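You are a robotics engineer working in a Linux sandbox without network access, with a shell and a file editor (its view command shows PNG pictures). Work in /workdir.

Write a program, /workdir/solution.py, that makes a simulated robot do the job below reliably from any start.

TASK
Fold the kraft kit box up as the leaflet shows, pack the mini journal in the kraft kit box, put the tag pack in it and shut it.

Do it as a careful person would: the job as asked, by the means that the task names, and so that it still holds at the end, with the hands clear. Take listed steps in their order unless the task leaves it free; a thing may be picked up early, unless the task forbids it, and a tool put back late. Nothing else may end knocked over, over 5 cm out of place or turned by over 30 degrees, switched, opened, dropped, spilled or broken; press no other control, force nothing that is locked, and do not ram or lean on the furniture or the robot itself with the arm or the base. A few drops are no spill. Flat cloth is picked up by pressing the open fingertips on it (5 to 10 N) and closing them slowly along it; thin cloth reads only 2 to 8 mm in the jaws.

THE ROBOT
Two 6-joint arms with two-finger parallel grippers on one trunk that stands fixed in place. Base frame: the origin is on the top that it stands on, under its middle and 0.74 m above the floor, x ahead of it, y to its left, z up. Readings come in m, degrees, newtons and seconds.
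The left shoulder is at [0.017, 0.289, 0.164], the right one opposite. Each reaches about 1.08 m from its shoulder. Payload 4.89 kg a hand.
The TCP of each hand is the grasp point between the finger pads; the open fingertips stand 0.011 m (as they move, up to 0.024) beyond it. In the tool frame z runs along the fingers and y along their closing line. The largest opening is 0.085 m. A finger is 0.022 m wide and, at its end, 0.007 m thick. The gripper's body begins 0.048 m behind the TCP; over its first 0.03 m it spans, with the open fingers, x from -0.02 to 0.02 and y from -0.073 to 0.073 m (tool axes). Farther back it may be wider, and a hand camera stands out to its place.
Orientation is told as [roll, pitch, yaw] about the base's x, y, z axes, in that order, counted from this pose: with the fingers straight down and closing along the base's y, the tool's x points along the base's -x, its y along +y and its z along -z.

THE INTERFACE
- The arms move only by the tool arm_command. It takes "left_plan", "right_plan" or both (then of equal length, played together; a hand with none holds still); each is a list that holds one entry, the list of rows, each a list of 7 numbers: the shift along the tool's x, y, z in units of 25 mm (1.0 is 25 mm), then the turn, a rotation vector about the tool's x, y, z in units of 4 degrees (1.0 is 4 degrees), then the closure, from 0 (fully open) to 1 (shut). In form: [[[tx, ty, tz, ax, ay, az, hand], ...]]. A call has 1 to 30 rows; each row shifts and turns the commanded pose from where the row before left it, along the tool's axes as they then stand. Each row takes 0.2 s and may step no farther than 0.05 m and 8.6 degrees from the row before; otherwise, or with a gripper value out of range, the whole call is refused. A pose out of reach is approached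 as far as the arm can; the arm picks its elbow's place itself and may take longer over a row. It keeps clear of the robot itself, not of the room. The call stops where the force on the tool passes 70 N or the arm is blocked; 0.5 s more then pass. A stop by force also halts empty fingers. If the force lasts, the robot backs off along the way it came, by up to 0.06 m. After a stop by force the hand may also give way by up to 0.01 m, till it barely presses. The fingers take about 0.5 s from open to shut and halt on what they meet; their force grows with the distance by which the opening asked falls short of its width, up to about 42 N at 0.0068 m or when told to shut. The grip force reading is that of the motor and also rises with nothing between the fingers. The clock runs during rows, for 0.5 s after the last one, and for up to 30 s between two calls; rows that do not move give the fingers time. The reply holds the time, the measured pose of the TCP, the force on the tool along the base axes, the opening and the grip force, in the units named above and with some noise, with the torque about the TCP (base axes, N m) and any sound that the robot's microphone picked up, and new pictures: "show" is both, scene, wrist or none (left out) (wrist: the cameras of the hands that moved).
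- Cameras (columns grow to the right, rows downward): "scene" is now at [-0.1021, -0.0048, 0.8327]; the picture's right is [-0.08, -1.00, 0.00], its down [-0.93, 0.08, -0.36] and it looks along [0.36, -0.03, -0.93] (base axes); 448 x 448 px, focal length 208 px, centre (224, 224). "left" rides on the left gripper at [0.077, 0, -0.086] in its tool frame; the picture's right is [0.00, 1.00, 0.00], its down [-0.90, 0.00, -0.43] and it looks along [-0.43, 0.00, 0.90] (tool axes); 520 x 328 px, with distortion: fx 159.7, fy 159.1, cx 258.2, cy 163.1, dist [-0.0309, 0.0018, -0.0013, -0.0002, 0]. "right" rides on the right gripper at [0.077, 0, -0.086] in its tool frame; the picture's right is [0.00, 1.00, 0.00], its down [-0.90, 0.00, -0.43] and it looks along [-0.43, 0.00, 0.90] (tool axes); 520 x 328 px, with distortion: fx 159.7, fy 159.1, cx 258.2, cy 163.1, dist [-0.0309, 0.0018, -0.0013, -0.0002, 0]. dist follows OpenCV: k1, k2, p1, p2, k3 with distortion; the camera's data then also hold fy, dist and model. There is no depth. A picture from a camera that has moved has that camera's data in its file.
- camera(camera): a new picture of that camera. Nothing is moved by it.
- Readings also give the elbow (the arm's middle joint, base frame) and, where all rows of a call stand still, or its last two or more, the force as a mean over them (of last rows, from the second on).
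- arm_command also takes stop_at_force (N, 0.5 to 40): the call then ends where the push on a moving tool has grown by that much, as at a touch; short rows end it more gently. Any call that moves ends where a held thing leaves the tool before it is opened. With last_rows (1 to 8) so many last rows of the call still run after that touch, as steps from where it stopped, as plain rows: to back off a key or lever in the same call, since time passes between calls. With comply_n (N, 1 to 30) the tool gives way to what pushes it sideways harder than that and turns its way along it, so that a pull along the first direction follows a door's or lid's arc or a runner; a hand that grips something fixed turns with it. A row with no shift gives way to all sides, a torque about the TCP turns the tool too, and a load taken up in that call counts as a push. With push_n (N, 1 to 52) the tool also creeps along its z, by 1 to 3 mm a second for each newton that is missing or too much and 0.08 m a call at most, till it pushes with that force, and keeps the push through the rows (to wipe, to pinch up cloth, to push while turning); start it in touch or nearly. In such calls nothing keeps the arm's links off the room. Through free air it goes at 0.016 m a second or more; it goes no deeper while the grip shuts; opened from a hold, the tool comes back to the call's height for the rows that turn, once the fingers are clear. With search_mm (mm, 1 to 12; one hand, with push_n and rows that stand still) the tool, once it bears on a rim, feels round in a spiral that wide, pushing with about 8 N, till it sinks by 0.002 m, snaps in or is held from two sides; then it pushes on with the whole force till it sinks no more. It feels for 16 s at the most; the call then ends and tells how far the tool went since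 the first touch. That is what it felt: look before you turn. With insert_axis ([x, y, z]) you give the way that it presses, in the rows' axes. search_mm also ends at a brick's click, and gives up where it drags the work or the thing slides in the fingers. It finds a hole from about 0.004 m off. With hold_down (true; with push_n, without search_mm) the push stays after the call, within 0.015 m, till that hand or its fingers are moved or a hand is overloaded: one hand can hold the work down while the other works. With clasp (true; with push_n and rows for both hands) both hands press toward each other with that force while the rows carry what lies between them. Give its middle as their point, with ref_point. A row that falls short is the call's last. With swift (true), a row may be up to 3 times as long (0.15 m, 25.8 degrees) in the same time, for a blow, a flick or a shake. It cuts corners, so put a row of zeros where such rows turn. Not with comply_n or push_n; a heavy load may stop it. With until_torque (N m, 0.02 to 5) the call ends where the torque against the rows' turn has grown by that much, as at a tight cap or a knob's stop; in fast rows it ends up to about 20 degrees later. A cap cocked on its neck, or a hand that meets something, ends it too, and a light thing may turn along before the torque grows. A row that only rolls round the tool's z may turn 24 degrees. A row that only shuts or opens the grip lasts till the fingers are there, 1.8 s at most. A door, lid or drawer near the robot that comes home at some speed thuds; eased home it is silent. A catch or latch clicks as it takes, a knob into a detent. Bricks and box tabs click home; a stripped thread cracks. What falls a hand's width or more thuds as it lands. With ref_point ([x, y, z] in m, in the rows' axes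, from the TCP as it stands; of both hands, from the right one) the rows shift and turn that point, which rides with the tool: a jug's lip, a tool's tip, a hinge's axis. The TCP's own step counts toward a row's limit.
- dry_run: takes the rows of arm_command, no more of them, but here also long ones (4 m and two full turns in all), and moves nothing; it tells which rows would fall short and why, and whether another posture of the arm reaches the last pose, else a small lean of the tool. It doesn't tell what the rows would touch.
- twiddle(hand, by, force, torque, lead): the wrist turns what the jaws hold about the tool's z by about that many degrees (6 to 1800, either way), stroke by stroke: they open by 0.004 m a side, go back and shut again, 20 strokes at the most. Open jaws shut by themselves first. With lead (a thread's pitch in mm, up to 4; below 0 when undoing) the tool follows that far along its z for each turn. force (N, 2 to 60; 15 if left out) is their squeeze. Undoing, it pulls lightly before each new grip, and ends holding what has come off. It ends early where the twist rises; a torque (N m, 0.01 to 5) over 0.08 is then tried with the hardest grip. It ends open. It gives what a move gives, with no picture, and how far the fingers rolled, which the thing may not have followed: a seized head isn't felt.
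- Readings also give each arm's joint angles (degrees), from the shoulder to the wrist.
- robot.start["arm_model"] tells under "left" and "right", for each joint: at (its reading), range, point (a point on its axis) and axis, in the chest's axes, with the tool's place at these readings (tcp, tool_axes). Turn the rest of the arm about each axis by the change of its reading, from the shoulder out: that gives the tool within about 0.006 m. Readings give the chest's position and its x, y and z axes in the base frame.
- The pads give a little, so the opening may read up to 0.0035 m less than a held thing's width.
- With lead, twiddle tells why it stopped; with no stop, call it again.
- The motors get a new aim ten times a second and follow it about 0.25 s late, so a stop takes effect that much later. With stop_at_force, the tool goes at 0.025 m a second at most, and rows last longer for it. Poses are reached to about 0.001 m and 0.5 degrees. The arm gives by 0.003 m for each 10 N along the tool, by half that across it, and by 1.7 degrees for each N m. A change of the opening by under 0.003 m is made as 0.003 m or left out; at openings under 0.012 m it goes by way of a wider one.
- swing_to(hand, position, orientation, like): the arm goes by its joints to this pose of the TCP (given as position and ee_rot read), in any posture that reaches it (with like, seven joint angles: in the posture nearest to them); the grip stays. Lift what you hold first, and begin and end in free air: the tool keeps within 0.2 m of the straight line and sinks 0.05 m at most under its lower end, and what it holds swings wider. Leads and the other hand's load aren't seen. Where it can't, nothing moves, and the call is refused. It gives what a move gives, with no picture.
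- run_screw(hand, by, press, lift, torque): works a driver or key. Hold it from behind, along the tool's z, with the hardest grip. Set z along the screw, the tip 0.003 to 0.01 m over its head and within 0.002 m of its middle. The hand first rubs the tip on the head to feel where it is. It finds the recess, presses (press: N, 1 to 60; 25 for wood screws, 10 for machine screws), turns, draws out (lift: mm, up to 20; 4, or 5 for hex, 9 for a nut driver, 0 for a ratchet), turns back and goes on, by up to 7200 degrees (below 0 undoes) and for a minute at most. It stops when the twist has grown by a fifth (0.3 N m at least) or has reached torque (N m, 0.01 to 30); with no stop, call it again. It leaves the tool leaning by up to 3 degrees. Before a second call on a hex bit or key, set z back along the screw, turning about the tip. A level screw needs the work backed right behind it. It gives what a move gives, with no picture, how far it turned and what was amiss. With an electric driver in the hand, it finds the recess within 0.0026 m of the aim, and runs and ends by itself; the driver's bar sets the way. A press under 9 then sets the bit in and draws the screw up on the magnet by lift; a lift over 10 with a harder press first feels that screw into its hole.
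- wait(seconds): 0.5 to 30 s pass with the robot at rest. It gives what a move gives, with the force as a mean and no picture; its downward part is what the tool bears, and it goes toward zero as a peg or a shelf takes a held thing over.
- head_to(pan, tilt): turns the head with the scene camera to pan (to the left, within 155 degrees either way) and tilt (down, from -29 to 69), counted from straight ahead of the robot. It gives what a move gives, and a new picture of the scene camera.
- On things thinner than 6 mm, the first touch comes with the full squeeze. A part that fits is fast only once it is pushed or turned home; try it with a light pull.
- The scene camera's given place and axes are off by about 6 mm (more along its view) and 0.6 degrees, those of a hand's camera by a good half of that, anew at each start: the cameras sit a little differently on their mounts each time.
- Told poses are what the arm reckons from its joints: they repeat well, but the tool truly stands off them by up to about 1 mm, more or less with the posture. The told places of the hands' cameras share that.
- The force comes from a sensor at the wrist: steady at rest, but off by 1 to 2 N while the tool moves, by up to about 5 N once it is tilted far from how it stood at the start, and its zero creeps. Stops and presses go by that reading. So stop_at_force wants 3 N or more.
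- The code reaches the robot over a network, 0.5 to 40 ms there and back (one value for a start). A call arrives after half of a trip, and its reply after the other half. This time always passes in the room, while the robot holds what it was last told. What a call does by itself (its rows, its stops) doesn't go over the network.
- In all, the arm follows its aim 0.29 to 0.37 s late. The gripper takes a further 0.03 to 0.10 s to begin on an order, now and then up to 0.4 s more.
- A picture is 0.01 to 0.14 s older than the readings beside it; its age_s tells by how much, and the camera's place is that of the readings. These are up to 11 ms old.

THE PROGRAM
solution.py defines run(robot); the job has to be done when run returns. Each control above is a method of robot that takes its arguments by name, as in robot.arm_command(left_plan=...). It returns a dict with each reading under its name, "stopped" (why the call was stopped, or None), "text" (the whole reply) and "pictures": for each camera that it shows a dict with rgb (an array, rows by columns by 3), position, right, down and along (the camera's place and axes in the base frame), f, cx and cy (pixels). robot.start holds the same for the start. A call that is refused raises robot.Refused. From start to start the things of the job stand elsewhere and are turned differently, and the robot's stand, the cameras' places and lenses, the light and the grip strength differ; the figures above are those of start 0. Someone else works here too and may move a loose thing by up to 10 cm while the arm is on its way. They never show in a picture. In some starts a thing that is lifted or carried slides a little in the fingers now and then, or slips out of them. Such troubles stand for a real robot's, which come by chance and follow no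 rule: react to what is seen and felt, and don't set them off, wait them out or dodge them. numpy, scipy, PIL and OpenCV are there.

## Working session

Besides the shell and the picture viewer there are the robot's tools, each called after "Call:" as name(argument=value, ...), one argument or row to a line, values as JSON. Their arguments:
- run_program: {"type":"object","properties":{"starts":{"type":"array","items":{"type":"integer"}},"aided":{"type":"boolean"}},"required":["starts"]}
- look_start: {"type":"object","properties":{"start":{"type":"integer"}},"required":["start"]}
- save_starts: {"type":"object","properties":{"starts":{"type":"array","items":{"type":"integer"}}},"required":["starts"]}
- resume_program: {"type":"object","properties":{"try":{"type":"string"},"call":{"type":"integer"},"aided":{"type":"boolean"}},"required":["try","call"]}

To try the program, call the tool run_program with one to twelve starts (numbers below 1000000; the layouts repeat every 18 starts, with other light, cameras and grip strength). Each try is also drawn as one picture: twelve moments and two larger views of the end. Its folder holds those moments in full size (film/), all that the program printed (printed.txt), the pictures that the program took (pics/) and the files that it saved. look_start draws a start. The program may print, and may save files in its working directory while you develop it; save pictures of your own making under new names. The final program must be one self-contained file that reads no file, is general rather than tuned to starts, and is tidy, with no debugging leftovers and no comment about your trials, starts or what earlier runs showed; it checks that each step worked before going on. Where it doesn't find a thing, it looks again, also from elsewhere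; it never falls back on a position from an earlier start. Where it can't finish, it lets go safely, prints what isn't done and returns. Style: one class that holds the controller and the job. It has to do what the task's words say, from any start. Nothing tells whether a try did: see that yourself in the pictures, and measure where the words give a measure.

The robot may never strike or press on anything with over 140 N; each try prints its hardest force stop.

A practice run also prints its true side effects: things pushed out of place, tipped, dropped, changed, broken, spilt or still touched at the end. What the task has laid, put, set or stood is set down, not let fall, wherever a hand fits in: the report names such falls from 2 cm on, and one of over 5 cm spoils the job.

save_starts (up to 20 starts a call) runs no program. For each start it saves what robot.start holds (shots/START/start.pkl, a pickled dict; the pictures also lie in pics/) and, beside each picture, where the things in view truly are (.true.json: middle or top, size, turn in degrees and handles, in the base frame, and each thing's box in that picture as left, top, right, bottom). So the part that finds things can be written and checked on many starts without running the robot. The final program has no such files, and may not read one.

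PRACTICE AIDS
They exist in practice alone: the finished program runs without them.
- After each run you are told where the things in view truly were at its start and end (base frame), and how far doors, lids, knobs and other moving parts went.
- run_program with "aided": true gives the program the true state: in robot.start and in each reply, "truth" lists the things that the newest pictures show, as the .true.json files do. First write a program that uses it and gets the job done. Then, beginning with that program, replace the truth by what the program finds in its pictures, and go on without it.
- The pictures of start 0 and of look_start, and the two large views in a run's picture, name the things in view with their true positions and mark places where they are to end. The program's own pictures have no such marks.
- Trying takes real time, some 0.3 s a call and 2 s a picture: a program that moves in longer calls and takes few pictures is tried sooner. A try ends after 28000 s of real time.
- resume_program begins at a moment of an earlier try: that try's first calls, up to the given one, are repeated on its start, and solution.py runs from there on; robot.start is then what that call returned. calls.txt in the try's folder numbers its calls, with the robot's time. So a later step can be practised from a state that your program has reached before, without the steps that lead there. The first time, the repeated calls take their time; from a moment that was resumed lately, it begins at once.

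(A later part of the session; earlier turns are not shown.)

Call:
run_program(
  starts=[13],
  aided=true,
)

```text
start 13: the program ran to its end; ended at 13 s after 16 calls; force stops 0; side effects: none; picture: runs/003_start13/film.png
truly, at the start (base frame, m): kraft kit box middle [0.16, -0.04, 0.002], turned -103.0 degrees; mini journal middle [0.092, 0.245, 0.009], turned -176.0 degrees; kraft kit box inside top [0.162, -0.04, 0.003], turned -103.0 degrees; tag pack middle [0.095, -0.228, 0.008], turned -135.0 degrees; kit box leaflet middle [0.511, 0.061, 0.133], turned -78.0 degrees; kraft kit box left lid wing middle [0.352, 0.013, 0.002], turned to 0.0 degrees (shut 90.0, open 0.0); kraft kit box left back ear middle [0.27, 0.042, 0.002], turned to 0.0 degrees (shut 90.0, open 0.0); kraft kit box lid flap middle [0.404, -0.099, 0.002], turned to 0.0 degrees (shut 90.0, open 0.0)
truly, at the end (base frame, m): kraft kit box middle [0.16, -0.04, 0.002], turned -103.0 degrees; mini journal middle [0.092, 0.245, 0.009], turned -176.0 degrees; kraft kit box inside top [0.162, -0.04, 0.003], turned -103.0 degrees; tag pack middle [0.095, -0.228, 0.008], turned -135.0 degrees; kraft kit box back wall middle [0.246, -0.061, 0.002], turned to -0.0 degrees (shut 90.0, open 0.0); kraft kit box lid middle [0.327, -0.08, 0.002], turned to 0.0 degrees (shut 90.0, open 0.0); kraft kit box right back ear middle [0.221, -0.163, 0.002], turned to 0.0 degrees (shut 90.0, open 0.0); kraft kit box left back ear middle [0.27, 0.042, 0.002], turned to 0.0 degrees (shut 90.0, open 0.0); kraft kit box right lid wing middle [0.307, -0.175, 0.002], turned to 0.0 degrees (shut 90.0, open 0.0); kraft kit box left lid wing middle [0.352, 0.013, 0.002], turned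 to 0.0 degrees (shut 90.0, open 0.0); kraft kit box right side middle [0.135, -0.143, 0.002], turned to 0.0 degrees (shut 90.0, open 0.0); kraft kit box left side middle [0.185, 0.063, 0.002], turned to 0.0 degrees (shut 90.0, open 0.0); kraft kit box lid flap middle [0.404, -0.099, 0.002], turned to 0.0 degrees (shut 90.0, open 0.0); kraft kit box front wall middle [0.074, -0.019, 0.002], turned to -0.0 degrees (shut 90.0, open 0.0); kraft kit box wall top middle [0.051, -0.014, 0.002], turned to -0.0 degrees (shut 90.0, open 0.0); kraft kit box right front ear middle [0.048, -0.122, 0.002], turned to 0.0 degrees (shut 90.0, open 0.0)
truly, parts that move: kraft kit box left lid wing turns from 90 (shut) to 0 (open) degrees: 0 at the start, 0 to 0 on the way, 0 at the end; kraft kit box left back ear turns from 90 (shut) to 0 (open) degrees: 0 at the start, 0 to 0 on the way, 0 at the end; kraft kit box lid flap turns from 90 (shut) to 0 (open) degrees: 0 at the start, 0 to 0 on the way, 0 at the end; kraft kit box lid turns from 90 (shut) to 0 (open) degrees: 0 at the start, 0 to 0 on the way, 0 at the end; kraft kit box back wall turns from 90 (shut) to 0 (open) degrees: -0 at the start, -0 to -0 on the way, -0 at the end; kraft kit box left side turns from 90 (shut) to 0 (open) degrees: 0 at the start, 0 to 0 on the way, 0 at the end; kraft kit box right lid wing turns from 90 (shut) to 0 (open) degrees: 0 at the start, 0 to 0 on the way, 0 at the end; kraft kit box right back ear turns from 90 (shut) to 0 (open) degrees: 0 at the start, 0 to 0 on the way, 0 at the end
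orce: 0.2
right_joint angles: [-63.6, -31.0, 0.0, 111.7, 80.7, 89.9, -63.4]
right_elbow: [-0.031, -0.2211, 0.5281]
chest position: [-0.0002, -0.0001, 0.164]
chest axes: [[1.0, -0.0001, 0.0], [0.0001, 1.0, 0.0], [0.0, 0.0, 1.0]]
head pan, tilt: [-8.5, 63.9]
t: 7.3
left_position: [0.4912, -0.0349, 0.1631]
left_ee_rot: [0.0, -29.5, 11.9]
left_wrist_force: [-0.1, -0.8, -0.3]
left_wrist_torque: [0.13, -0.02, 0.12]
left_width: 0.0853
left_grasp_force: 0.1
left_joint angles: [43.2, 19.2, 0.0, 105.4, 142.5, 113.8, 51.3]
left_elbow: [0.157, 0.319, 0.565]
right_position: [0.2999, -0.5997, 0.3497]
right_ee_rot: [0.0, -0.1, -0.1]
right_wrist_force: [0.1, 0.0, -0.1]
right_wrist_torque: [0.0, 0.01, 0.01]
right_width: 0.0853
right_grasp_force: 0.1
right_joint angles: [-63.5, -31.0, 0.0, 111.7, 80.7, 89.9, -63.4]
right_elbow: [-0.031, -0.2211, 0.5281]
chest position: [-0.0002, 0.0, 0.164]
chest axes: [[1.0, 0.0, 0.0], [0.0, 1.0, 0.0], [0.0, 0.0, 1.0]]
head pan, tilt: [-8.5, 63.9]
t: 9.6
left_position: [0.455, 0.1396, 0.1629]
left_ee_rot: [0.1, -29.4, 11.9]
left_wrist_force: [-0.2, -0.8, -0.5]
left_wrist_torque: [0.12, -0.08, 0.1]
left_width: 0.0853
left_grasp_force: 0.0
left_joint angles: [28.7, 0.1, 0.0, 130.4, 153.6, 108.7, 36.7]
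left_elbow: [0.057, 0.413, 0.5891]
right_position: [0.3, -0.5997, 0.3496]
right_ee_rot: [0.0, -0.1, -0.1]
right_wrist_force: [0.0, 0.1, 0.3]
right_wrist_torque: [-0.03, 0.01, 0.0]
right_width: 0.0853
right_grasp_force: 0.1
right_joint angles: [-63.5, -31.0, 0.0, 111.7, 80.7, 89.9, -63.4]
right_elbow: [-0.031, -0.2211, 0.5281]
chest position: [-0.0002, 0.0, 0.164]
chest axes: [[1.0, 0.0, 0.0], [0.0, 1.0, 0.0], [0.0, 0.0, 1.0]]
head pan, tilt: [-8.5, 63.9]
ref it found no way there; nothing moved
t: 12.7
left_position: [0.2501, -0.0625, 0.089]
left_ee_rot: [0.0, 25.4, -90.1]
left_wrist_force: [-0.1, 1.0, -0.7]
left_wrist_torque: [-0.08, -0.02, 0.02]
left_width: 0.0853
left_grasp_force: 0.0
left_joint angles: [59.5, 24.4, 0.0, 97.3, 99.4, 102.6, -28.1]
left_elbow: [0.143, 0.2651, 0.5509]
right_position: [0.3, -0.5997, 0.3496]
right_ee_rot: [0.0, -0.1, -0.1]
right_wrist_force: [0.1, -0.1, 0.1]
right_wrist_torque: [0.01, 0.03, -0.01]
right_width: 0.0853
right_grasp_force: 0.0
right_joint angles: [-63.5, -31.0, 0.0, 111.7, 80.7, 89.9, -63.4]
right_elbow: [-0.0321, -0.2211, 0.5281]
chest position: [-0.0002, 0.0, 0.164]
chest axes: [[1.0, 0.0, 0.0], [0.0, 1.0, 0.0], [0.0, 0.0, 1.0]]
head pan, tilt: [-8.5, 63.9]
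ref it found no way there; nothing moved
```

```bash
cd /workdir; ls -R runs/003_start13; cat runs/003_start13/calls.txt; python3 -c "
from PIL import Image
import glob
for f in sorted(glob.glob('runs/003_start13/pics/*left.png')):
    print(f)
fs=sorted(glob.glob('runs/003_start13/pics/*left.png'))
im=Image.open(fs[1] if '000' in fs[0] else fs[0]); im.resize((1560,984),Image.LANCZOS).save('z.png')
"
```

```text
runs/003_start13:
calls.txt
film
film.png
pics
printed.txt
solution.py

runs/003_start13/film:
00_0s.png
01_0s.png
02_6s.png
03_6s.png
04_6s.png
05_6s.png
06_10s.png
07_10s.png
08_10s.png
09_10s.png
10_13s.png
11_13s.png

runs/003_start13/pics:
000_left.json
000_left.png
000_right.json
000_right.png
000_scene.json
000_scene.png
003_left.json
003_left.png
005_left.json
005_left.png
008_left.json
008_left.png
010_left.json
010_left.png
012_left.json
012_left.png
013_scene.json
013_scene.png
016_left.json
016_left.png
1 1.8 s swing_to
2 3.5 s swing_to
3 3.5 s camera
4 4.7 s swing_to
5 4.7 s camera
6 6.2 s swing_to
7 6.2 s camera
8 7.3 s swing_to
9 7.3 s camera
10 9.6 s swing_to
11 9.6 s camera
12 9.6 s camera
13 12.7 s swing_to
14 12.7 s camera
runs/003_start13/pics/000_left.png
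runs/003_start13/pics/003_left.png
runs/003_start13/pics/005_left.png
runs/003_start13/pics/008_left.png
runs/003_start13/pics/010_left.png
runs/003_start13/pics/012_left.png
runs/003_start13/pics/016_left.png
```

View /workdir/runs/003_start13/film.png

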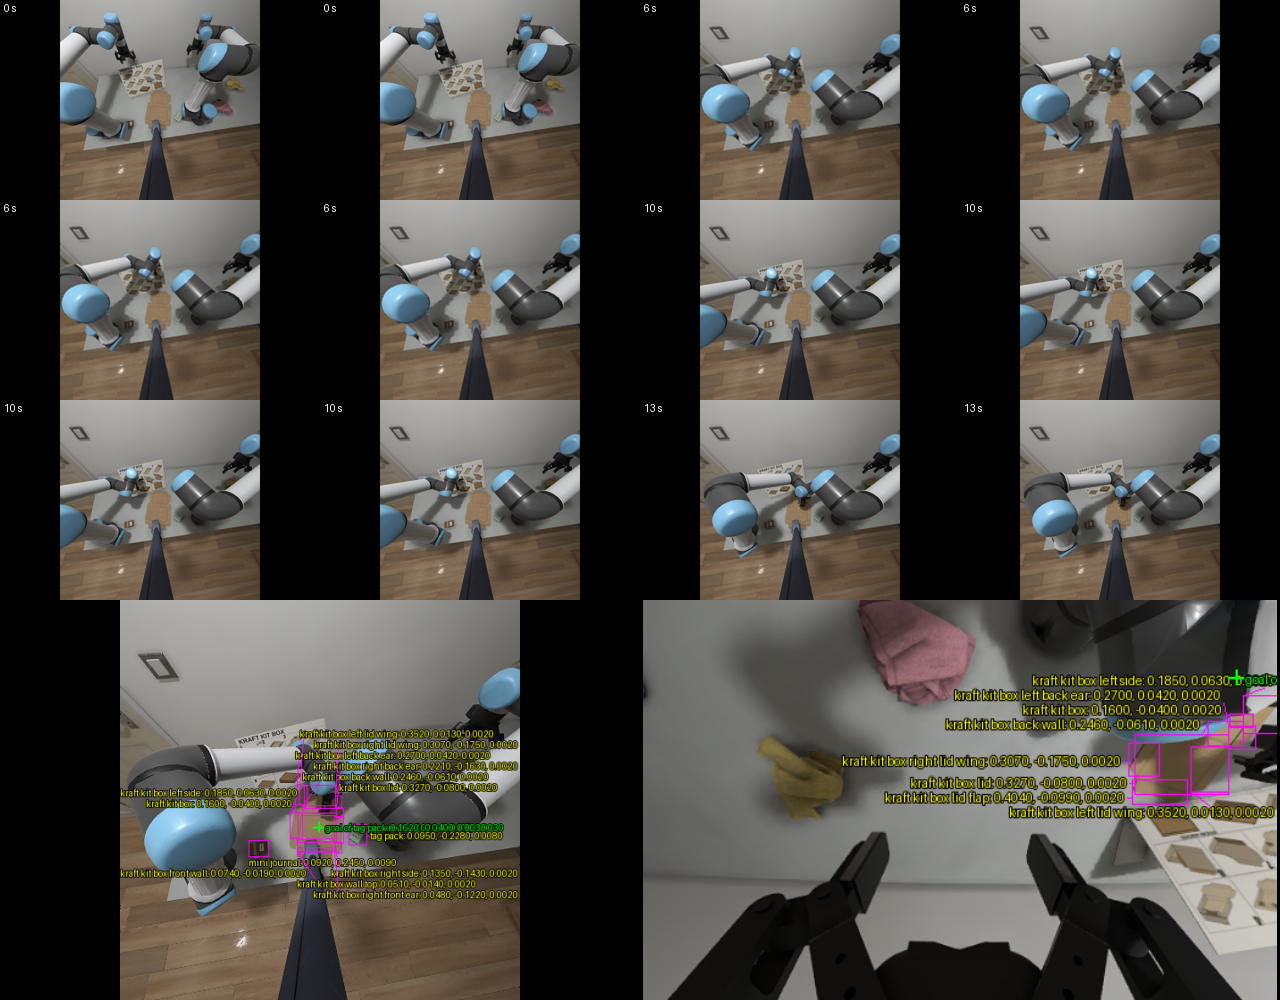

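View /workdir/z.png

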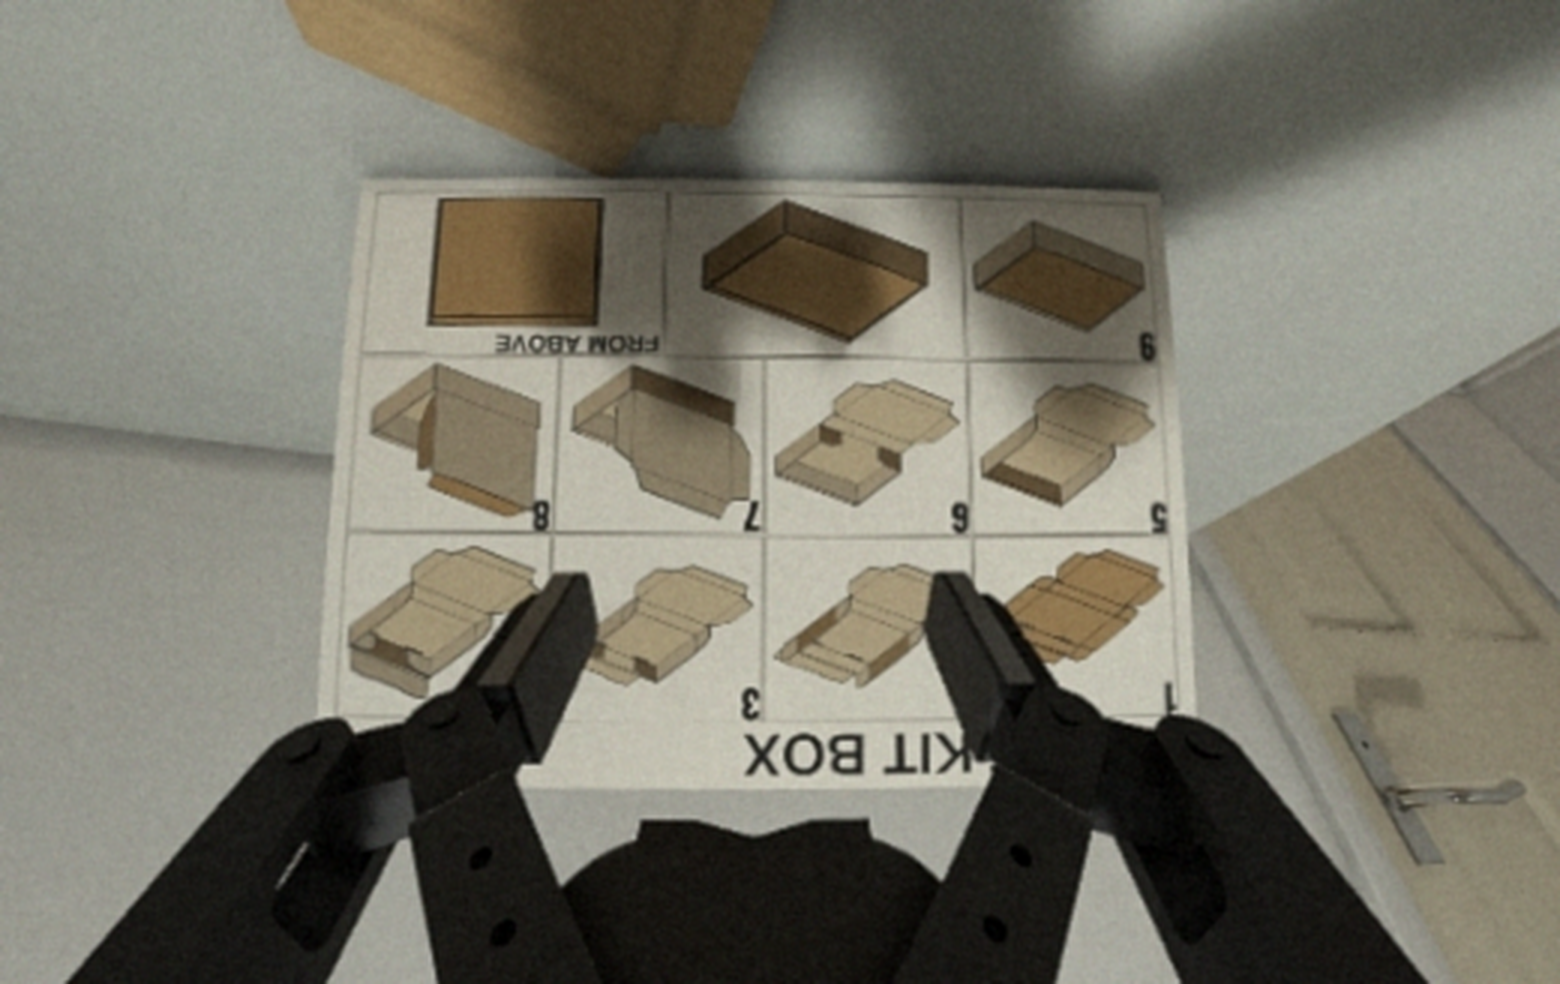

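```bash
cd /workdir; python3 -c "
from PIL import Image
ims=[Image.open(f'runs/003_start13/pics/{n}_left.png').rotate(180).crop((60,60,460,328)).resize((1000,670),Image.LANCZOS) for n in ['005','008','012','010']]
W=Image.new('RGB',(2000,1340))
for i,m in enumerate(ims): W.paste(m,((i%2)*1000,(i//2)*670))
W.save('z.png')
Image.open('runs/003_start13/pics/016_left.png').resize((1560,984),Image.LANCZOS).save('z2.png')
"
```

```text
(no output)
```

View /workdir/z.png

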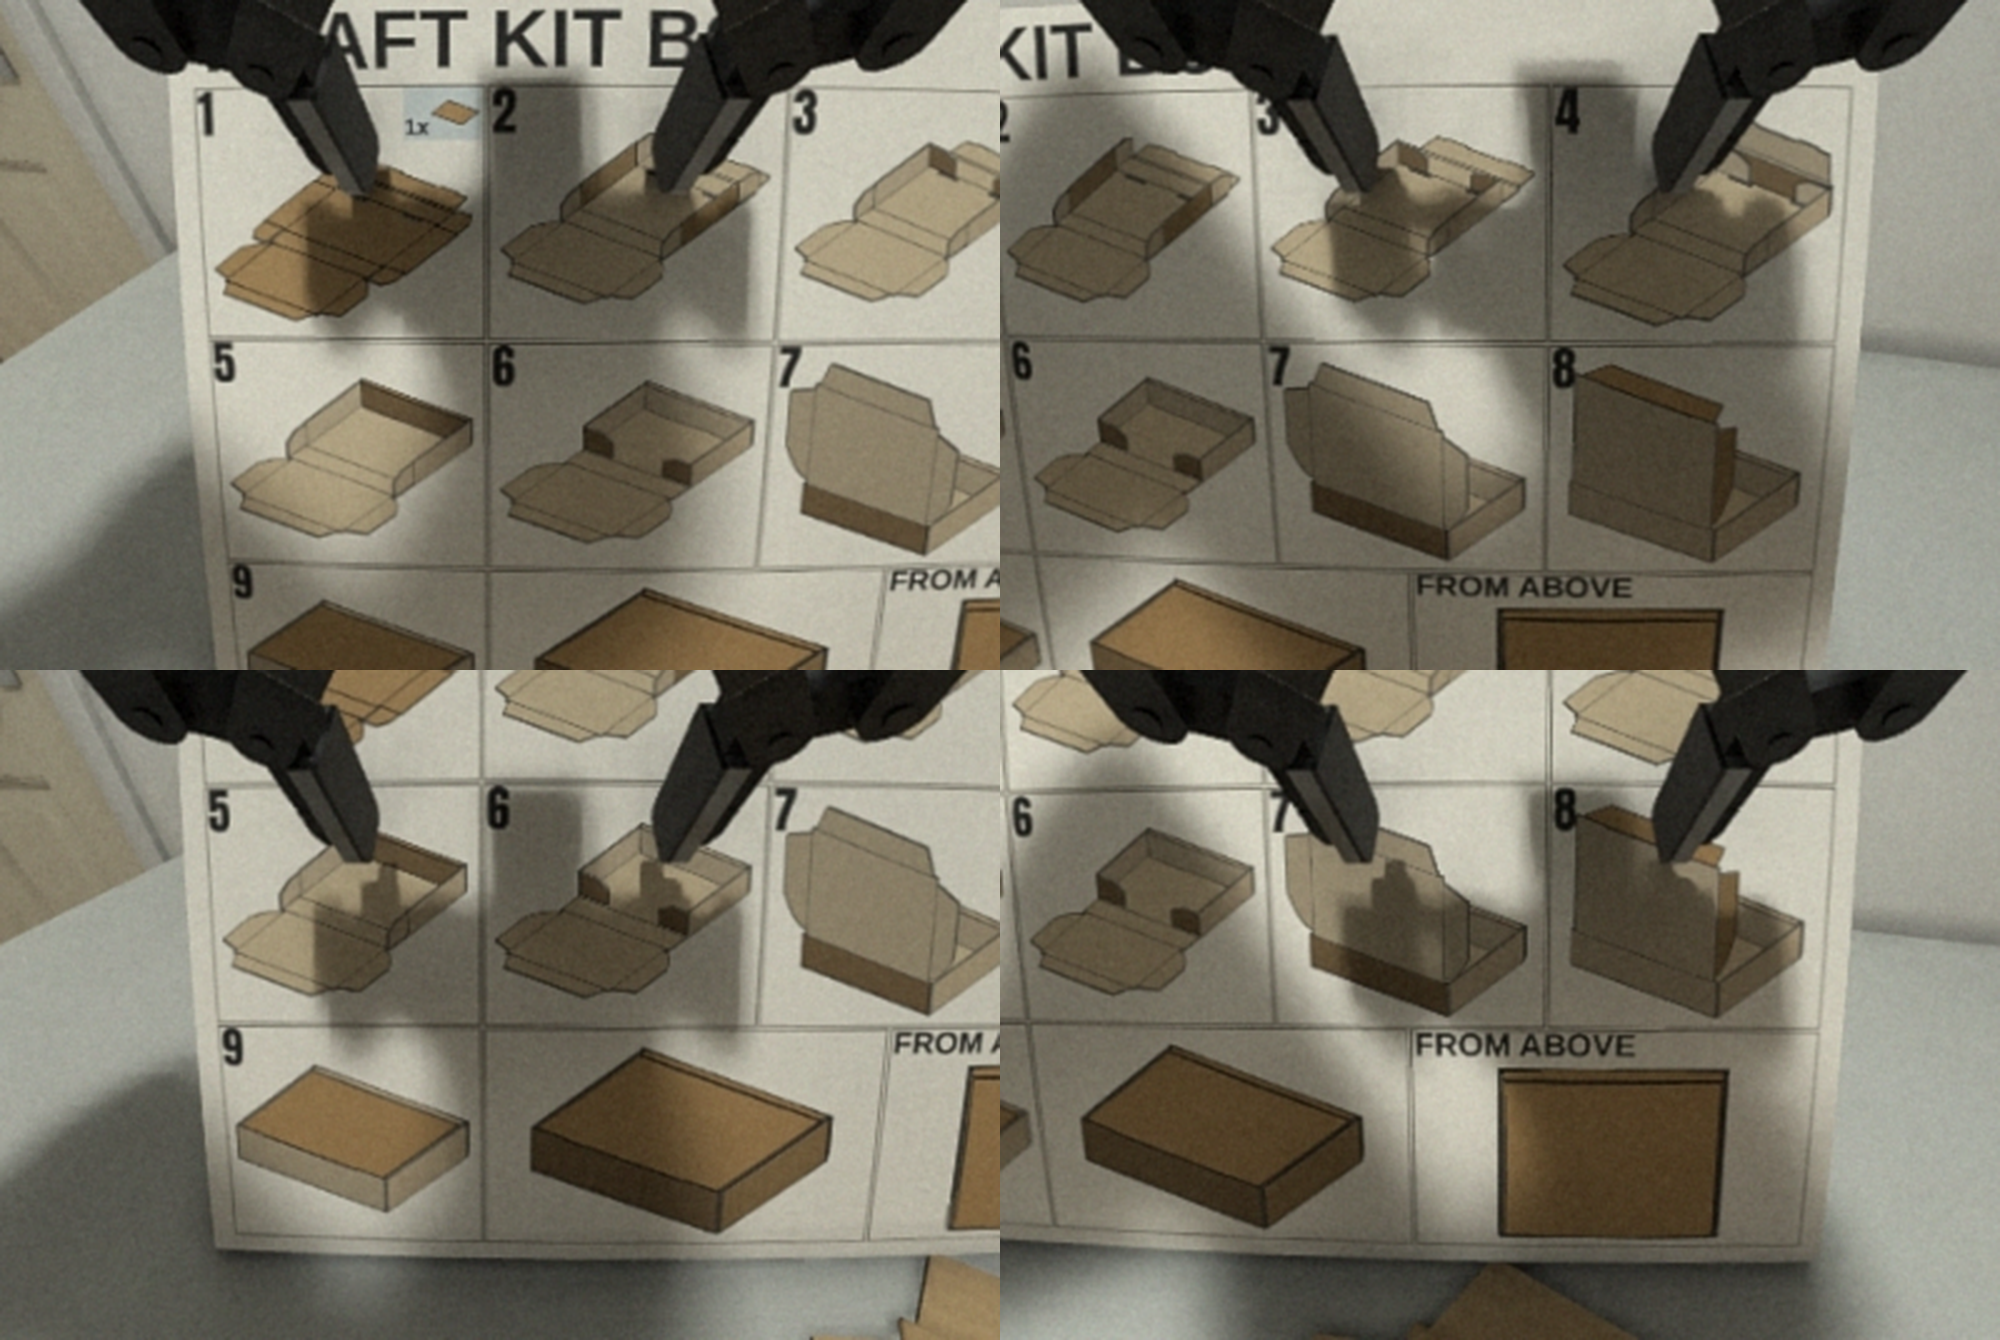

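View /workdir/z2.png

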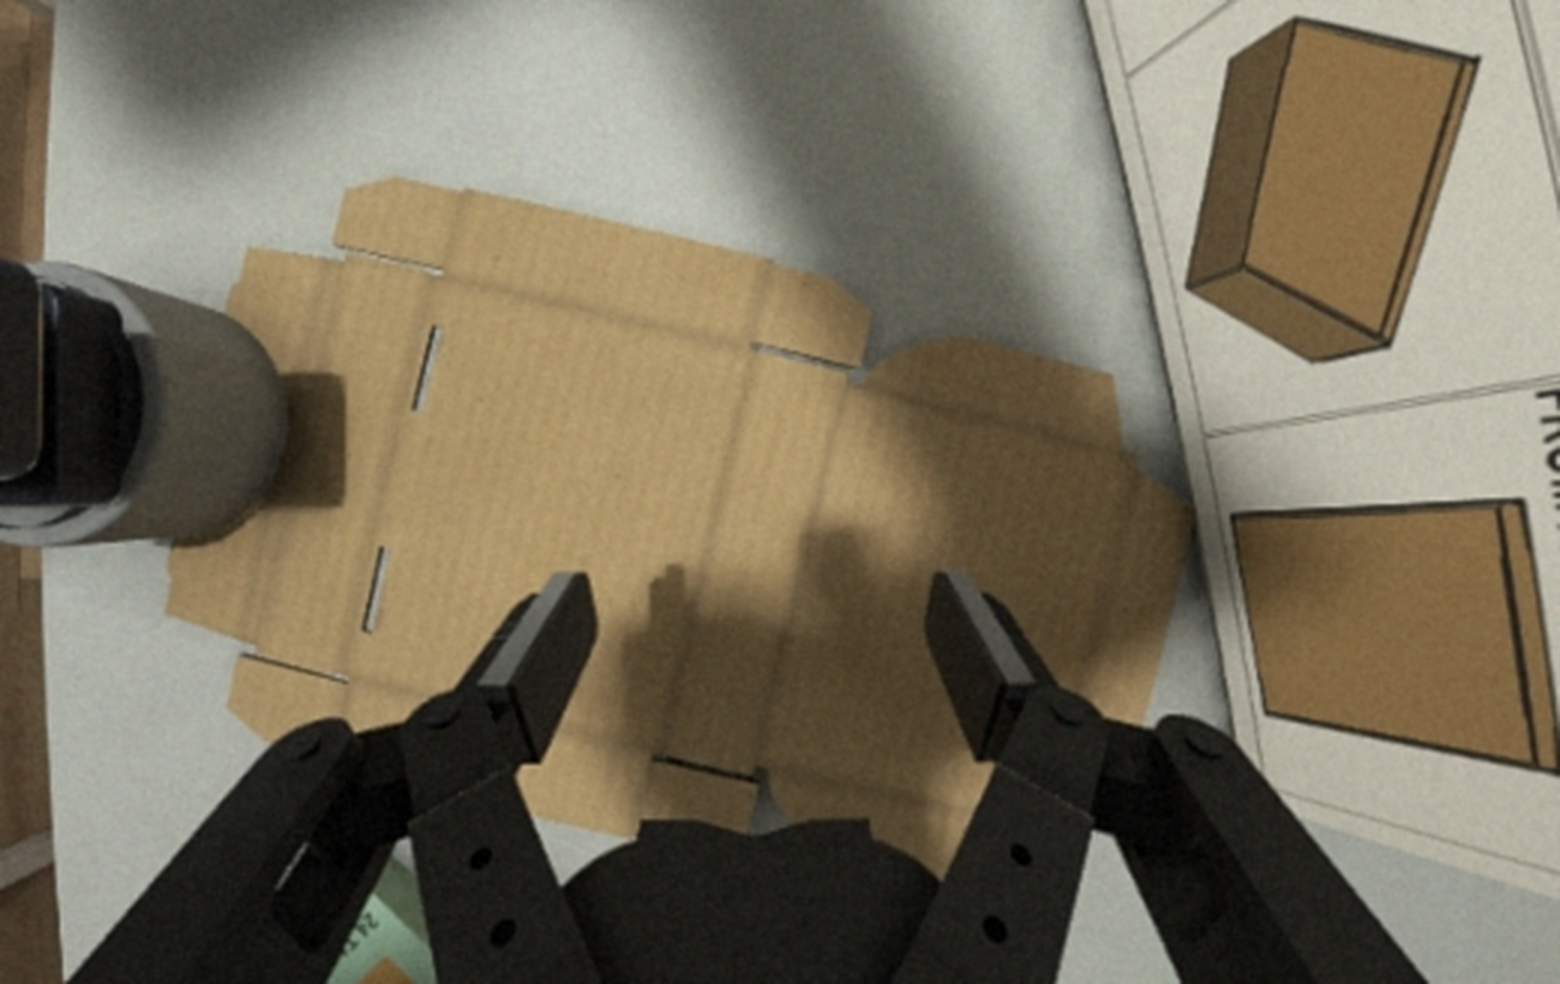

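```bash
mkdir -p /workdir/dev; cd /workdir/dev; python3 -c "import mujoco" ; python3 -c "import matplotlib"; python3 -c "import cv2,scipy,numpy;print(cv2.__version__,scipy.__version__,numpy.__version__)"; which gcc g++ cc
cat > lib.py <<'EOF'
import numpy as np, json, pickle, time
import cv2
from scipy.spatial.transform import Rotation as Rot
R0=np.diag([-1.,1,-1])
Z=np.array([0,0,1.])
def unit(v): v=np.asarray(v,float); return v/np.linalg.norm(v)
def rot(axis,deg): return Rot.from_rotvec(unit(axis)*np.radians(deg)).as_matrix()
def rpy(R): return Rot.from_matrix(R@R0.T).as_euler('xyz',degrees=True).tolist()
def from_rpy(e): return Rot.from_euler('xyz',e,degrees=True).as_matrix()@R0
def frame(z,x):
    z=unit(z); x=np.asarray(x,float); x=unit(x-z*(x@z)); return np.array([x,np.cross(z,x),z]).T
def cam_pose(pos,along,down):
    along=unit(along); down=np.array(down,float);down=unit(down-along*(down@along))
    C=np.array([np.cross(down,along),down,along]).T
    Ct=np.array([[0,1,0],[-.903,0,-.43],[-.43,0,.903]]).T
    R=Rot.from_matrix(C@Ct.T).as_matrix()
    return np.array(pos)-R@np.array([.077,0,-.086]),R
def f3(v,n=4): return '['+' '.join(f'{x:.{n}f}' for x in v)+']'
class Dev:
    def __init__(s,robot):
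        s.robot=robot; s.r=robot.start; s.logf=open('log.txt','w'); s.cmd={}; s.grip={}; s.truths=[]; s.n=0
        for h in('left','right'):
            s.cmd[h]=s.meas(h); s.grip[h]=float(np.clip(1-s.r[h+'_width']/0.085,0,1))
            if s.grip[h]>0.97: s.grip[h]=1.0
    def log(s,*a): print(*a,file=s.logf,flush=True)
    def meas(s,h): return np.array(s.r[h+'_position']),from_rpy(s.r[h+'_ee_rot'])
    def note(s,tag,hands):
        r=s.r; t=f"{tag} t={r['t']:.1f}"
        for h in hands:
            p,R=s.meas(h); e=(p-s.cmd[h][0])*1000; a=np.degrees(Rot.from_matrix(R@s.cmd[h][1].T).magnitude())
            t+=f" | {h[0].upper()} p{f3(p)} e{f3(e,1)} a{a:.1f} F{f3(r[h+'_wrist_force'],1)} w{r[h+'_width']:.4f}"
        if r.get('stopped'): t+=' STOP '+str(r['stopped'])
        for k in r:
            if k not in s.robot.start and k not in('truth','pictures'): t+=f' {k}={r[k]}'
        s.log(t)
    def swing(s,h,p,R,like=None):
        kw={} if like is None else {'like':like}
        try: s.r=s.robot.swing_to(hand=h,position=list(map(float,p)),orientation=rpy(R),**kw)
        except s.robot.Refused as e: s.log('swing refused',h,f3(p),e); return False
        s.cmd[h]=(np.array(p),R); s.note('swing',[h]); s.log('   q',s.r[h+'_joint angles']); return True
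    def shot(s,cam):
        r=s.robot.camera(camera=cam); s.angles(r); return r['pictures'][cam]
    def angles(s,r):
        if 'truth' in r:
            tr=r['truth']; s.truths.append(tr); pickle.dump(s.truths,open('truths.pkl','wb'))
            th=tr['things'] if isinstance(tr,dict) else tr
            s.log('   ',', '.join(f"{t['name'].replace('kraft kit box ','')}={t['now']:.0f}" for t in th if 'now' in t), [(t['centre'],t['yaw'],t['tilt']) for t in th if t['name']=='kraft kit box'])
    def dense(s,paths,v,w):
        """paths: hand -> list of (p,R,grip); equal length"""
        out={h:[] for h in paths}; cur={h:(*s.cmd[h],s.grip[h]) for h in paths}
        for k in range(len(next(iter(paths.values())))):
            n=1; tgt={}
            for h in paths:
                e=paths[h][k]; p,R=np.asarray(e[0],float),e[1]; g=e[2] if len(e)>2 and e[2] is not None else cur[h][2]
                rv=Rot.from_matrix(cur[h][1].T@R).as_rotvec(); tgt[h]=(p,rv,g,R)
                n=max(n,int(np.ceil(np.linalg.norm(p-cur[h][0])/v-1e-6)),int(np.ceil(np.degrees(np.linalg.norm(rv))/w-1e-6)))
            for h in paths:
                p,rv,g,R=tgt[h]; p0,Ra,g0=cur[h]
                for i in range(1,n+1):
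                    a=i/n; out[h].append((p0+(p-p0)*a,Ra@Rot.from_rotvec(rv*a).as_matrix(),g0+(g-g0)*a))
                cur[h]=(p,R,g)
        return out
    def rows(s,h,poses):
        p0,Ra=s.cmd[h]; rows=[]
        for p,R,g in poses:
            rows.append([*map(float,Ra.T@(p-p0)/0.025),*map(float,np.degrees(Rot.from_matrix(Ra.T@R).as_rotvec())/4),float(np.clip(g,0,1))]); p0,Ra=p,R
        return rows
    def move(s,tag='move',v=0.04,w=8,show=None,left=None,right=None,**kw):
        paths={h:p for h,p in(('left',left),('right',right)) if p is not None}
        d=s.dense(paths,v,w); n=len(next(iter(d.values())))
        for i in range(0,n,30):
            args={h+'_plan':[s.rows(h,d[h][i:i+30])] for h in d}
            if show and i+30>=n: args['show']=show
            s.r=s.robot.arm_command(**args,**kw)
            for h in d:
                e=d[h][i:i+30][-1]; s.cmd[h]=e[:2]; s.grip[h]=e[2]
            s.note(tag,list(d))
            if s.r['stopped'] or 'push_n' in kw or 'comply_n' in kw:
                for h in d: s.cmd[h]=s.meas(h)
            if s.r['stopped']: break
        if show: s.angles(s.r)
        return s.r
    def dry(s,left=None,right=None):
        paths={h:p for h,p in(('left',left),('right',right)) if p is not None}
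        d=s.dense(paths,1,170)
        r=s.robot.dry_run(**{h+'_plan':[s.rows(h,d[h])] for h in d}); return r['text']
    def box(s,r=None):
        tr=(r or s.robot.start)['truth']; th=tr['things'] if isinstance(tr,dict) else tr
        t=[t for t in th if t['name']=='kraft kit box'][0]
        s.B=rot(Z,t['yaw']-90); s.O=np.array([*t['centre'][:2],0])
    def P(s,x,y,z): return s.O+s.B@np.array([x,y,z])/1000
    def F(s,z,x): return s.B@frame(z,x)
    def tip(s,xyz,R,g=1.0,off=(0,0,24)):
        return (s.P(*xyz)-R@np.array(off)/1000,R,g)
EOF
cat > mk.sh <<'EOF'
#!/bin/sh
cd /workdir/dev; cat lib.py "$@" > ../solution.py; python3 -m py_compile ../solution.py
EOF
chmod +x mk.sh
cat > e1.py <<'EOF'
def run(robot):
    d=Dev(robot); d.box(); d.log(robot.start['truth'])
    d.move(left=[(d.cmd['left'][0],d.cmd['left'][1],1.0)],right=[(d.cmd['right'][0],d.cmd['right'][1],1.0)])
    u=d.B[:,0]; v=d.B[:,1]
    for pos,al,dn in [(d.P(60,60,170),-Z,-v),(d.P(60,0,170),-Z,-v),(d.P(-20,60,200),-Z-.3*u,-v),(d.P(-40,0,200),-Z-.6*u,-u),(d.P(130,50,150),-Z,-v)]:
        p,R=cam_pose(pos,al,dn)
        if d.swing('left',p,R): d.shot('left')
    R=frame([-.75,-.1,-.65],[0,0,1])
    if d.swing('left',[0.2,0.04,0.08],R): d.shot('left')
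    R=frame([-.5,-.3,-.8],[1,0,0])
    if d.swing('left',[0.16,0.08,0.06],R): d.shot('left')
    R=frame([0,0,-1],[0,1,0])
    d.swing('left',[0.26,0.2,0.08],R)
    r=d.move('touch',left=[([0.26,0.2,0.015],R)],stop_at_force=5); d.log(r['text'])
    d.move('still',left=[d.cmd['left']]*3)
    d.move('down',left=[(d.cmd['left'][0]-Z*0.003,R)]*3)
    d.move('still',left=[d.cmd['left']]*3)
    d.move('still',left=[d.cmd['left']]*3)
    d.move('up',left=[(d.cmd['left'][0]+Z*0.02,R)]*3)
    for g in (0.75,0.5,0.25,0):
        d.move('open',left=[(d.cmd['left'][0],R,g)]*4)
        r=d.move('touch',left=[([0.26,0.2,0.0],R)],stop_at_force=3,v=0.002)
        d.move('up',left=[(d.cmd['left'][0]+Z*0.01,R)])
    d.log(d.dry(left=[(np.array([0.03,0.03,0.1]),R)]))
    d.r=robot.head_to(pan=0,tilt=69); d.angles(d.r)
EOF
./mk.sh e1.py
```

```text
4.12.0 1.16.1 2.3.5Traceback (most recent call last):
  File "<string>", line 1, in <module>
    import matplotlib
ModuleNotFoundError: No module named 'matplotlib'
which: no gcc in (/usr/local/sbin:/usr/local/bin:/usr/sbin:/usr/bin:/sbin:/bin)
which: no g++ in (/usr/local/sbin:/usr/local/bin:/usr/sbin:/usr/bin:/sbin:/bin)
which: no cc in (/usr/local/sbin:/usr/local/bin:/usr/sbin:/usr/bin:/sbin:/bin)
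```

Call:
run_program(
  starts=[0],
  aided=true,
)

```text
start 0: the program ran to its end; ended at 51 s after 36 calls; force stops 0; side effects: none; picture: runs/004_start0/film.png
truly, at the start (base frame, m): kraft kit box middle [0.159, -0.016, 0.002], turned 103.0 degrees; mini journal middle [0.123, -0.281, 0.009], turned -177.0 degrees; kraft kit box inside top [0.157, -0.016, 0.003], turned 103.0 degrees; tag pack middle [0.158, 0.194, 0.008], turned 100.0 degrees; kraft kit box inner wall middle [0.29, 0.015, 0.002], turned to 0.0 degrees (shut 90.0, open 0.0); kraft kit box wall top middle [0.268, 0.009, 0.002], turned to -0.0 degrees (shut 90.0, open 0.0); kraft kit box front wall middle [0.245, 0.004, 0.002], turned to -0.0 degrees (shut 90.0, open 0.0); kraft kit box right front ear middle [0.222, 0.108, 0.002], turned to 0.0 degrees (shut 90.0, open 0.0)
truly, at the end (base frame, m): kraft kit box middle [0.159, -0.016, 0.002], turned 103.0 degrees; mini journal middle [0.123, -0.281, 0.009], turned -177.0 degrees; kraft kit box inside top [0.157, -0.016, 0.003], turned 103.0 degrees; tag pack middle [0.208, 0.224, 0.008], turned 95.0 degrees; kraft kit box right front ear middle [0.222, 0.108, 0.002], turned to 0.0 degrees (shut 90.0, open 0.0); kraft kit box right side middle [0.135, 0.087, 0.002], turned to 0.0 degrees (shut 90.0, open 0.0); kraft kit box inner wall middle [0.29, 0.015, 0.002], turned to 0.0 degrees (shut 90.0, open 0.0); kraft kit box wall top middle [0.268, 0.009, 0.002], turned to -0.0 degrees (shut 90.0, open 0.0); kraft kit box front wall middle [0.245, 0.004, 0.002], turned to -0.0 degrees (shut 90.0, open 0.0); kraft kit box right back ear middle [0.049, 0.067, 0.002], turned to 0.0 degrees (shut 90.0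, open 0.0); kraft kit box left front ear middle [0.271, -0.099, 0.002], turned to 0.0 degrees (shut 90.0, open 0.0); kraft kit box back wall middle [0.073, -0.036, 0.002], turned to -0.0 degrees (shut 90.0, open 0.0); kraft kit box left side middle [0.183, -0.119, 0.002], turned to 0.0 degrees (shut 90.0, open 0.0); kraft kit box right lid wing middle [-0.033, 0.038, 0.002], turned to 0.0 degrees (shut 90.0, open 0.0); kraft kit box lid middle [-0.009, -0.055, 0.002], turned to 0.0 degrees (shut 90.0, open 0.0); kraft kit box left back ear middle [0.097, -0.139, 0.002], turned to 0.0 degrees (shut 90.0, open 0.0)
truly, parts that move: kraft kit box inner wall turns from 90 (shut) to 0 (open) degrees: 0 at the start, 0 to 0 on the way, 0 at the end; kraft kit box wall top turns from 90 (shut) to 0 (open) degrees: -0 at the start, -0 to -0 on the way, -0 at the end; kraft kit box front wall turns from 90 (shut) to 0 (open) degrees: -0 at the start, -0 to -0 on the way, -0 at the end; kraft kit box right front ear turns from 90 (shut) to 0 (open) degrees: 0 at the start, 0 to 0 on the way, 0 at the end; kraft kit box right side turns from 90 (shut) to 0 (open) degrees: 0 at the start, 0 to 0 on the way, 0 at the end; kraft kit box left front ear turns from 90 (shut) to 0 (open) degrees: 0 at the start, 0 to 0 on the way, 0 at the end; kraft kit box left side turns from 90 (shut) to 0 (open) degrees: 0 at the start, 0 to 0 on the way, 0 at the end; kraft kit box back wall turns from 90 (shut) to 0 (open) degrees: -0 at the start, -0 to -0 on the way, -0 at the end
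```

```bash
cd /workdir; python3 -c "import mujoco;print(mujoco.__version__)"; ls runs/004_start0 runs/004_start0/pics; cut -c1-260 runs/004_start0/log.txt | grep -v -E "^(left_|right_|chest|head)"; python3 -c "
from PIL import Image
import glob
fs=sorted(glob.glob('runs/004_start0/pics/*left.png'))[1:]
W=Image.new('RGB',(1560,328*3))
for i,f in enumerate(fs): W.paste(Image.open(f),((i%3)*520,(i//3)*328))
W.save('z.png')
"
```

```text
3.10.0
runs/004_start0:
calls.txt
film
film.png
log.txt
pics
printed.txt
solution.py
truths.pkl

runs/004_start0/pics:
000_left.json
000_left.png
000_right.json
000_right.png
000_scene.json
000_scene.png
003_left.json
003_left.png
006_left.json
006_left.png
008_left.json
008_left.png
010_left.json
010_left.png
013_left.json
013_left.png
015_left.json
015_left.png
018_left.json
018_left.png
045_scene.json
045_scene.png
[{'name': 'kraft kit box', 'centre': [0.159, -0.016, 0.002], 'size': [0.173, 0.138, 0.003], 'yaw': 103.0, 'tilt': 0, 'foot_top_z': [0.0, 0.003]}, {'name': 'mini journal', 'centre': [0.123, -0.281, 0.009], 'size': [0.057, 0.082, 0.017], 'yaw': -177.0, 'tilt': 0
move t=1.5 | L p[0.5488 0.1172 0.2830] e[0.0 -0.1 0.1] a0.1 F[0.0 0.1 0.1] w0.0000 | R p[0.3560 -0.6709 0.3241] e[0.2 0.1 0.0] a0.0 F[-0.1 0.1 0.2] w0.0000 left_mean force=[0.05, 0.01, 0.02] right_mean force=[0.02, 0.19, 0.17] left joints allow a turn about th
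swing t=4.0 | L p[0.2116 0.0248 0.0593] e[0.3 0.6 0.1] a0.3 F[-1.3 -0.7 0.0] w0.0000
   q [55.8, 16.3, 0.0, 114.0, 106.3, 98.8, -19.0]
    front wall=-0, wall top=-0, inner wall=0, right front ear=0, right side=0, left front ear=0, left side=0, back wall=-0, right back ear=0, left back ear=0, lid=0, right lid wing=0 [([0.159, -0.016, 0.002], 103.0, 0)]
swing t=5.1 | L p[0.2252 -0.0338 0.0595] e[0.4 0.4 0.3] a0.3 F[-2.0 0.1 -0.3] w0.0000
   q [58.0, 23.2, 0.0, 103.8, 102.5, 98.0, -17.0]
    front wall=-0, wall top=-0, left front ear=0, inner wall=0, left side=0, right front ear=0, right side=0, back wall=-0, left back ear=0, right back ear=0, lid=0, left lid wing=0 [([0.159, -0.016, 0.002], 103.0, 0)]
swing t=6.3 | L p[0.1029 -0.0009 0.0939] e[0.6 0.0 -0.0] a0.3 F[-1.8 -1.5 0.1] w0.0000
   q [61.2, 13.3, 0.0, 111.8, 96.0, 82.6, -21.4]
    back wall=-0, right back ear=0, right side=0, lid=0, left back ear=0, right lid wing=0, front wall=-0, left side=0, right front ear=0, wall top=-0, left lid wing=0, inner wall=0 [([0.159, -0.016, 0.002], 103.0, 0)]
swing t=8.6 | L p[0.0382 -0.0442 0.1223] e[0.9 -0.1 0.5] a0.2 F[0.4 0.0 -0.2] w0.0000
   q [73.0, 2.4, 0.0, 122.5, 124.5, 84.7, -94.1]
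    back wall=-0, lid=0, right lid wing=0, left lid wing=0, right back ear=0, left back ear=0, lid flap=0, right side=0, left side=0, front wall=-0, wall top=-0 [([0.159, -0.016, 0.002], 103.0, 0)]
swing t=11.7 | L p[0.2817 0.0305 0.0388] e[-0.0 0.2 -0.4] a0.2 F[-1.7 -0.5 0.2] w0.0000
   q [49.3, 20.8, 0.0, 111.8, 109.8, 101.3, -25.4]
    inner wall=0, wall top=-0, front wall=-0, right front ear=0, left front ear=0, right side=0, left side=0, back wall=-0, right back ear=0, left back ear=0, lid=0, right lid wing=0 [([0.159, -0.016, 0.002], 103.0, 0)]
swing t=13.7 | L p[0.1998 0.0401 0.0805] e[-0.2 0.1 0.5] a0.2 F[-1.4 -2.7 1.4] w0.0000
   q [31.7, 14.2, 0.0, 119.6, 91.6, 61.4, 28.0]
    front wall=-0, right front ear=0, wall top=-0, right side=0, inner wall=0, back wall=-0, right back ear=0, left front ear=0, left side=0, left back ear=0, lid=0, right lid wing=0 [([0.159, -0.016, 0.002], 103.0, 0)]
swing t=18.3 | L p[0.1598 0.0798 0.0600] e[-0.2 -0.2 0.0] a0.2 F[0.7 -2.1 1.0] w0.0000
   q [27.4, -3.9, 0.0, 143.2, 118.2, 59.7, -164.1]
    right side=0, right front ear=0, right back ear=0, front wall=-0, wall top=-0, back wall=-0, inner wall=0, right lid wing=0, left side=0, left front ear=0, lid=0, left back ear=0 [([0.159, -0.016, 0.002], 103.0, 0)]
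swing t=21.1 | L p[0.2595 0.1997 0.0798] e[-0.5 -0.3 -0.2] a0.1 F[-0.2 0.0 -0.3] w0.0000
   q [21.0, -19.6, 0.0, 147.8, 128.2, 90.0, -69.1]
touch t=23.9 | L p[0.2600 0.1994 0.0346] e[0.0 -0.6 19.6] a0.1 F[1.1 -0.5 2.1] w0.0000 STOP stopped in row 2 (left hand): the force on the tool changed by as much as was asked; the commanded pose now lies on the row's line, as far along as the tool got left jo
t: 23.9
left joints allow a turn about the tool's z of: [100.0, -240.0]
stopped in row 2 (left hand): the force on the tool changed by as much as was asked; the commanded pose now lies on the row's line, as far along as the tool got
still t=25.2 | L p[0.2598 0.1995 0.0347] e[-0.2 0.1 0.1] a0.0 F[0.4 0.1 1.9] w0.0000 left_mean force=[0.64, -0.4, 1.72] right_mean force=[0.26, 0.14, 0.31] left joints allow a turn about the tool's z of=[100.0, -240.0]
down t=26.4 | L p[0.2601 0.1993 0.0343] e[0.1 -0.1 2.7] a0.1 F[-0.8 0.2 8.8] w0.0000 left_mean force=[-1.12, 0.17, 8.85] right_mean force=[0.25, 0.13, 0.33] left joints allow a turn about the tool's z of=[100.0, -240.0]
still t=27.7 | L p[0.2602 0.1993 0.0344] e[0.2 -0.1 2.8] a0.1 F[-0.6 0.2 8.6] w0.0000 left_mean force=[-0.68, 0.03, 8.69] right_mean force=[0.26, 0.17, 0.3] left joints allow a turn about the tool's z of=[100.0, -240.0]
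still t=29.0 | L p[0.2603 0.1993 0.0344] e[0.3 -0.1 2.8] a0.1 F[-0.6 0.0 8.3] w0.0000 left_mean force=[-0.42, -0.05, 8.63] right_mean force=[0.24, 0.2, 0.34] left joints allow a turn about the tool's z of=[100.0, -240.0]
up t=30.2 | L p[0.2595 0.2003 0.0513] e[-0.5 0.9 -0.3] a0.1 F[0.0 0.0 -0.2] w0.0000 left_mean force=[-0.35, 0.17, 0.01] right_mean force=[0.32, 0.16, 0.32] left joints allow a turn about the tool's z of=[100.0, -240.0]
open t=31.9 | L p[0.2595 0.2002 0.0513] e[-0.5 0.8 -0.3] a0.1 F[0.0 0.3 -0.5] w0.0207 left_mean force=[-0.16, 0.02, -0.12] right_mean force=[0.35, 0.18, 0.38] left joints allow a turn about the tool's z of=[100.0, -240.0]
touch t=34.0 | L p[0.2596 0.1999 0.0405] e[-0.4 -0.1 40.5] a0.1 F[-0.1 -0.2 0.6] w0.0207 STOP stopped in row 8 (left hand): the force on the tool changed by as much as was asked; the commanded pose now lies on the row's line, as far along as the tool got left 
up t=34.8 | L p[0.2597 0.2002 0.0508] e[0.1 0.3 0.3] a0.4 F[0.1 0.0 -0.1] w0.0207 left joints allow a turn about the tool's z of=[100.0, -240.0]
open t=36.5 | L p[0.2597 0.2002 0.0507] e[0.1 0.3 0.2] a0.4 F[-0.2 -0.4 0.0] w0.0428 left_mean force=[-0.11, -0.19, -0.26] right_mean force=[0.33, 0.2, 0.51] left joints allow a turn about the tool's z of=[100.0, -240.0]
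touch t=38.8 | L p[0.2604 0.2000 0.0386] e[0.4 0.0 38.6] a0.4 F[0.2 -0.2 0.4] w0.0428 STOP stopped in row 9 (left hand): the force on the tool changed by as much as was asked; the commanded pose now lies on the row's line, as far along as the tool got left joi
up t=39.6 | L p[0.2597 0.2001 0.0482] e[-0.7 0.1 -0.4] a0.1 F[0.2 -0.3 0.1] w0.0428 left joints allow a turn about the tool's z of=[100.0, -240.0]
open t=41.3 | L p[0.2598 0.2001 0.0482] e[-0.6 0.1 -0.4] a0.1 F[0.0 0.0 0.0] w0.0639 left_mean force=[0.0, -0.11, -0.06] right_mean force=[0.34, 0.23, 0.55] left joints allow a turn about the tool's z of=[100.0, -240.0]
touch t=43.8 | L p[0.2600 0.2000 0.0342] e[0.0 0.0 34.2] a0.1 F[-0.2 -0.1 1.2] w0.0639 STOP stopped in row 10 (left hand): the force on the tool changed by as much as was asked; the commanded pose now lies on the row's line, as far along as the tool got left j
up t=44.8 | L p[0.2597 0.2001 0.0447] e[-0.3 0.1 0.5] a0.1 F[0.4 -0.3 -0.4] w0.0639 left joints allow a turn about the tool's z of=[100.0, -240.0]
open t=46.5 | L p[0.2597 0.2001 0.0446] e[-0.3 0.1 0.4] a0.1 F[0.2 -0.2 -0.7] w0.0848 left_mean force=[0.12, -0.17, -0.49] right_mean force=[0.44, 0.2, 0.55] left joints allow a turn about the tool's z of=[100.0, -240.0]
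touch t=49.2 | L p[0.2598 0.2000 0.0274] e[-0.2 0.0 27.4] a0.1 F[0.4 -0.4 1.5] w0.0848 STOP stopped in row 11 (left hand): the force on the tool changed by as much as was asked; the commanded pose now lies on the row's line, as far along as the tool got left j
up t=50.1 | L p[0.2593 0.2003 0.0376] e[-0.5 0.3 0.2] a0.1 F[-0.1 -0.1 0.1] w0.0848 left joints allow a turn about the tool's z of=[100.0, -240.0]
left hand would fall short: row 1 (row 1: the arm would meet the robot's body; short by 0.026 m and 0.0 degrees; no clear posture reaches the last pose from here; it does with the tool turned by [-21.0, 21.0, 0.0] degrees about the base axes)
    right front ear=0, right side=0, inner wall=0, wall top=-0, front wall=-0, right back ear=0, left front ear=0, back wall=-0, left side=0, right lid wing=0, lid=0, left back ear=0 [([0.159, -0.016, 0.002], 103.0, 0)]
```

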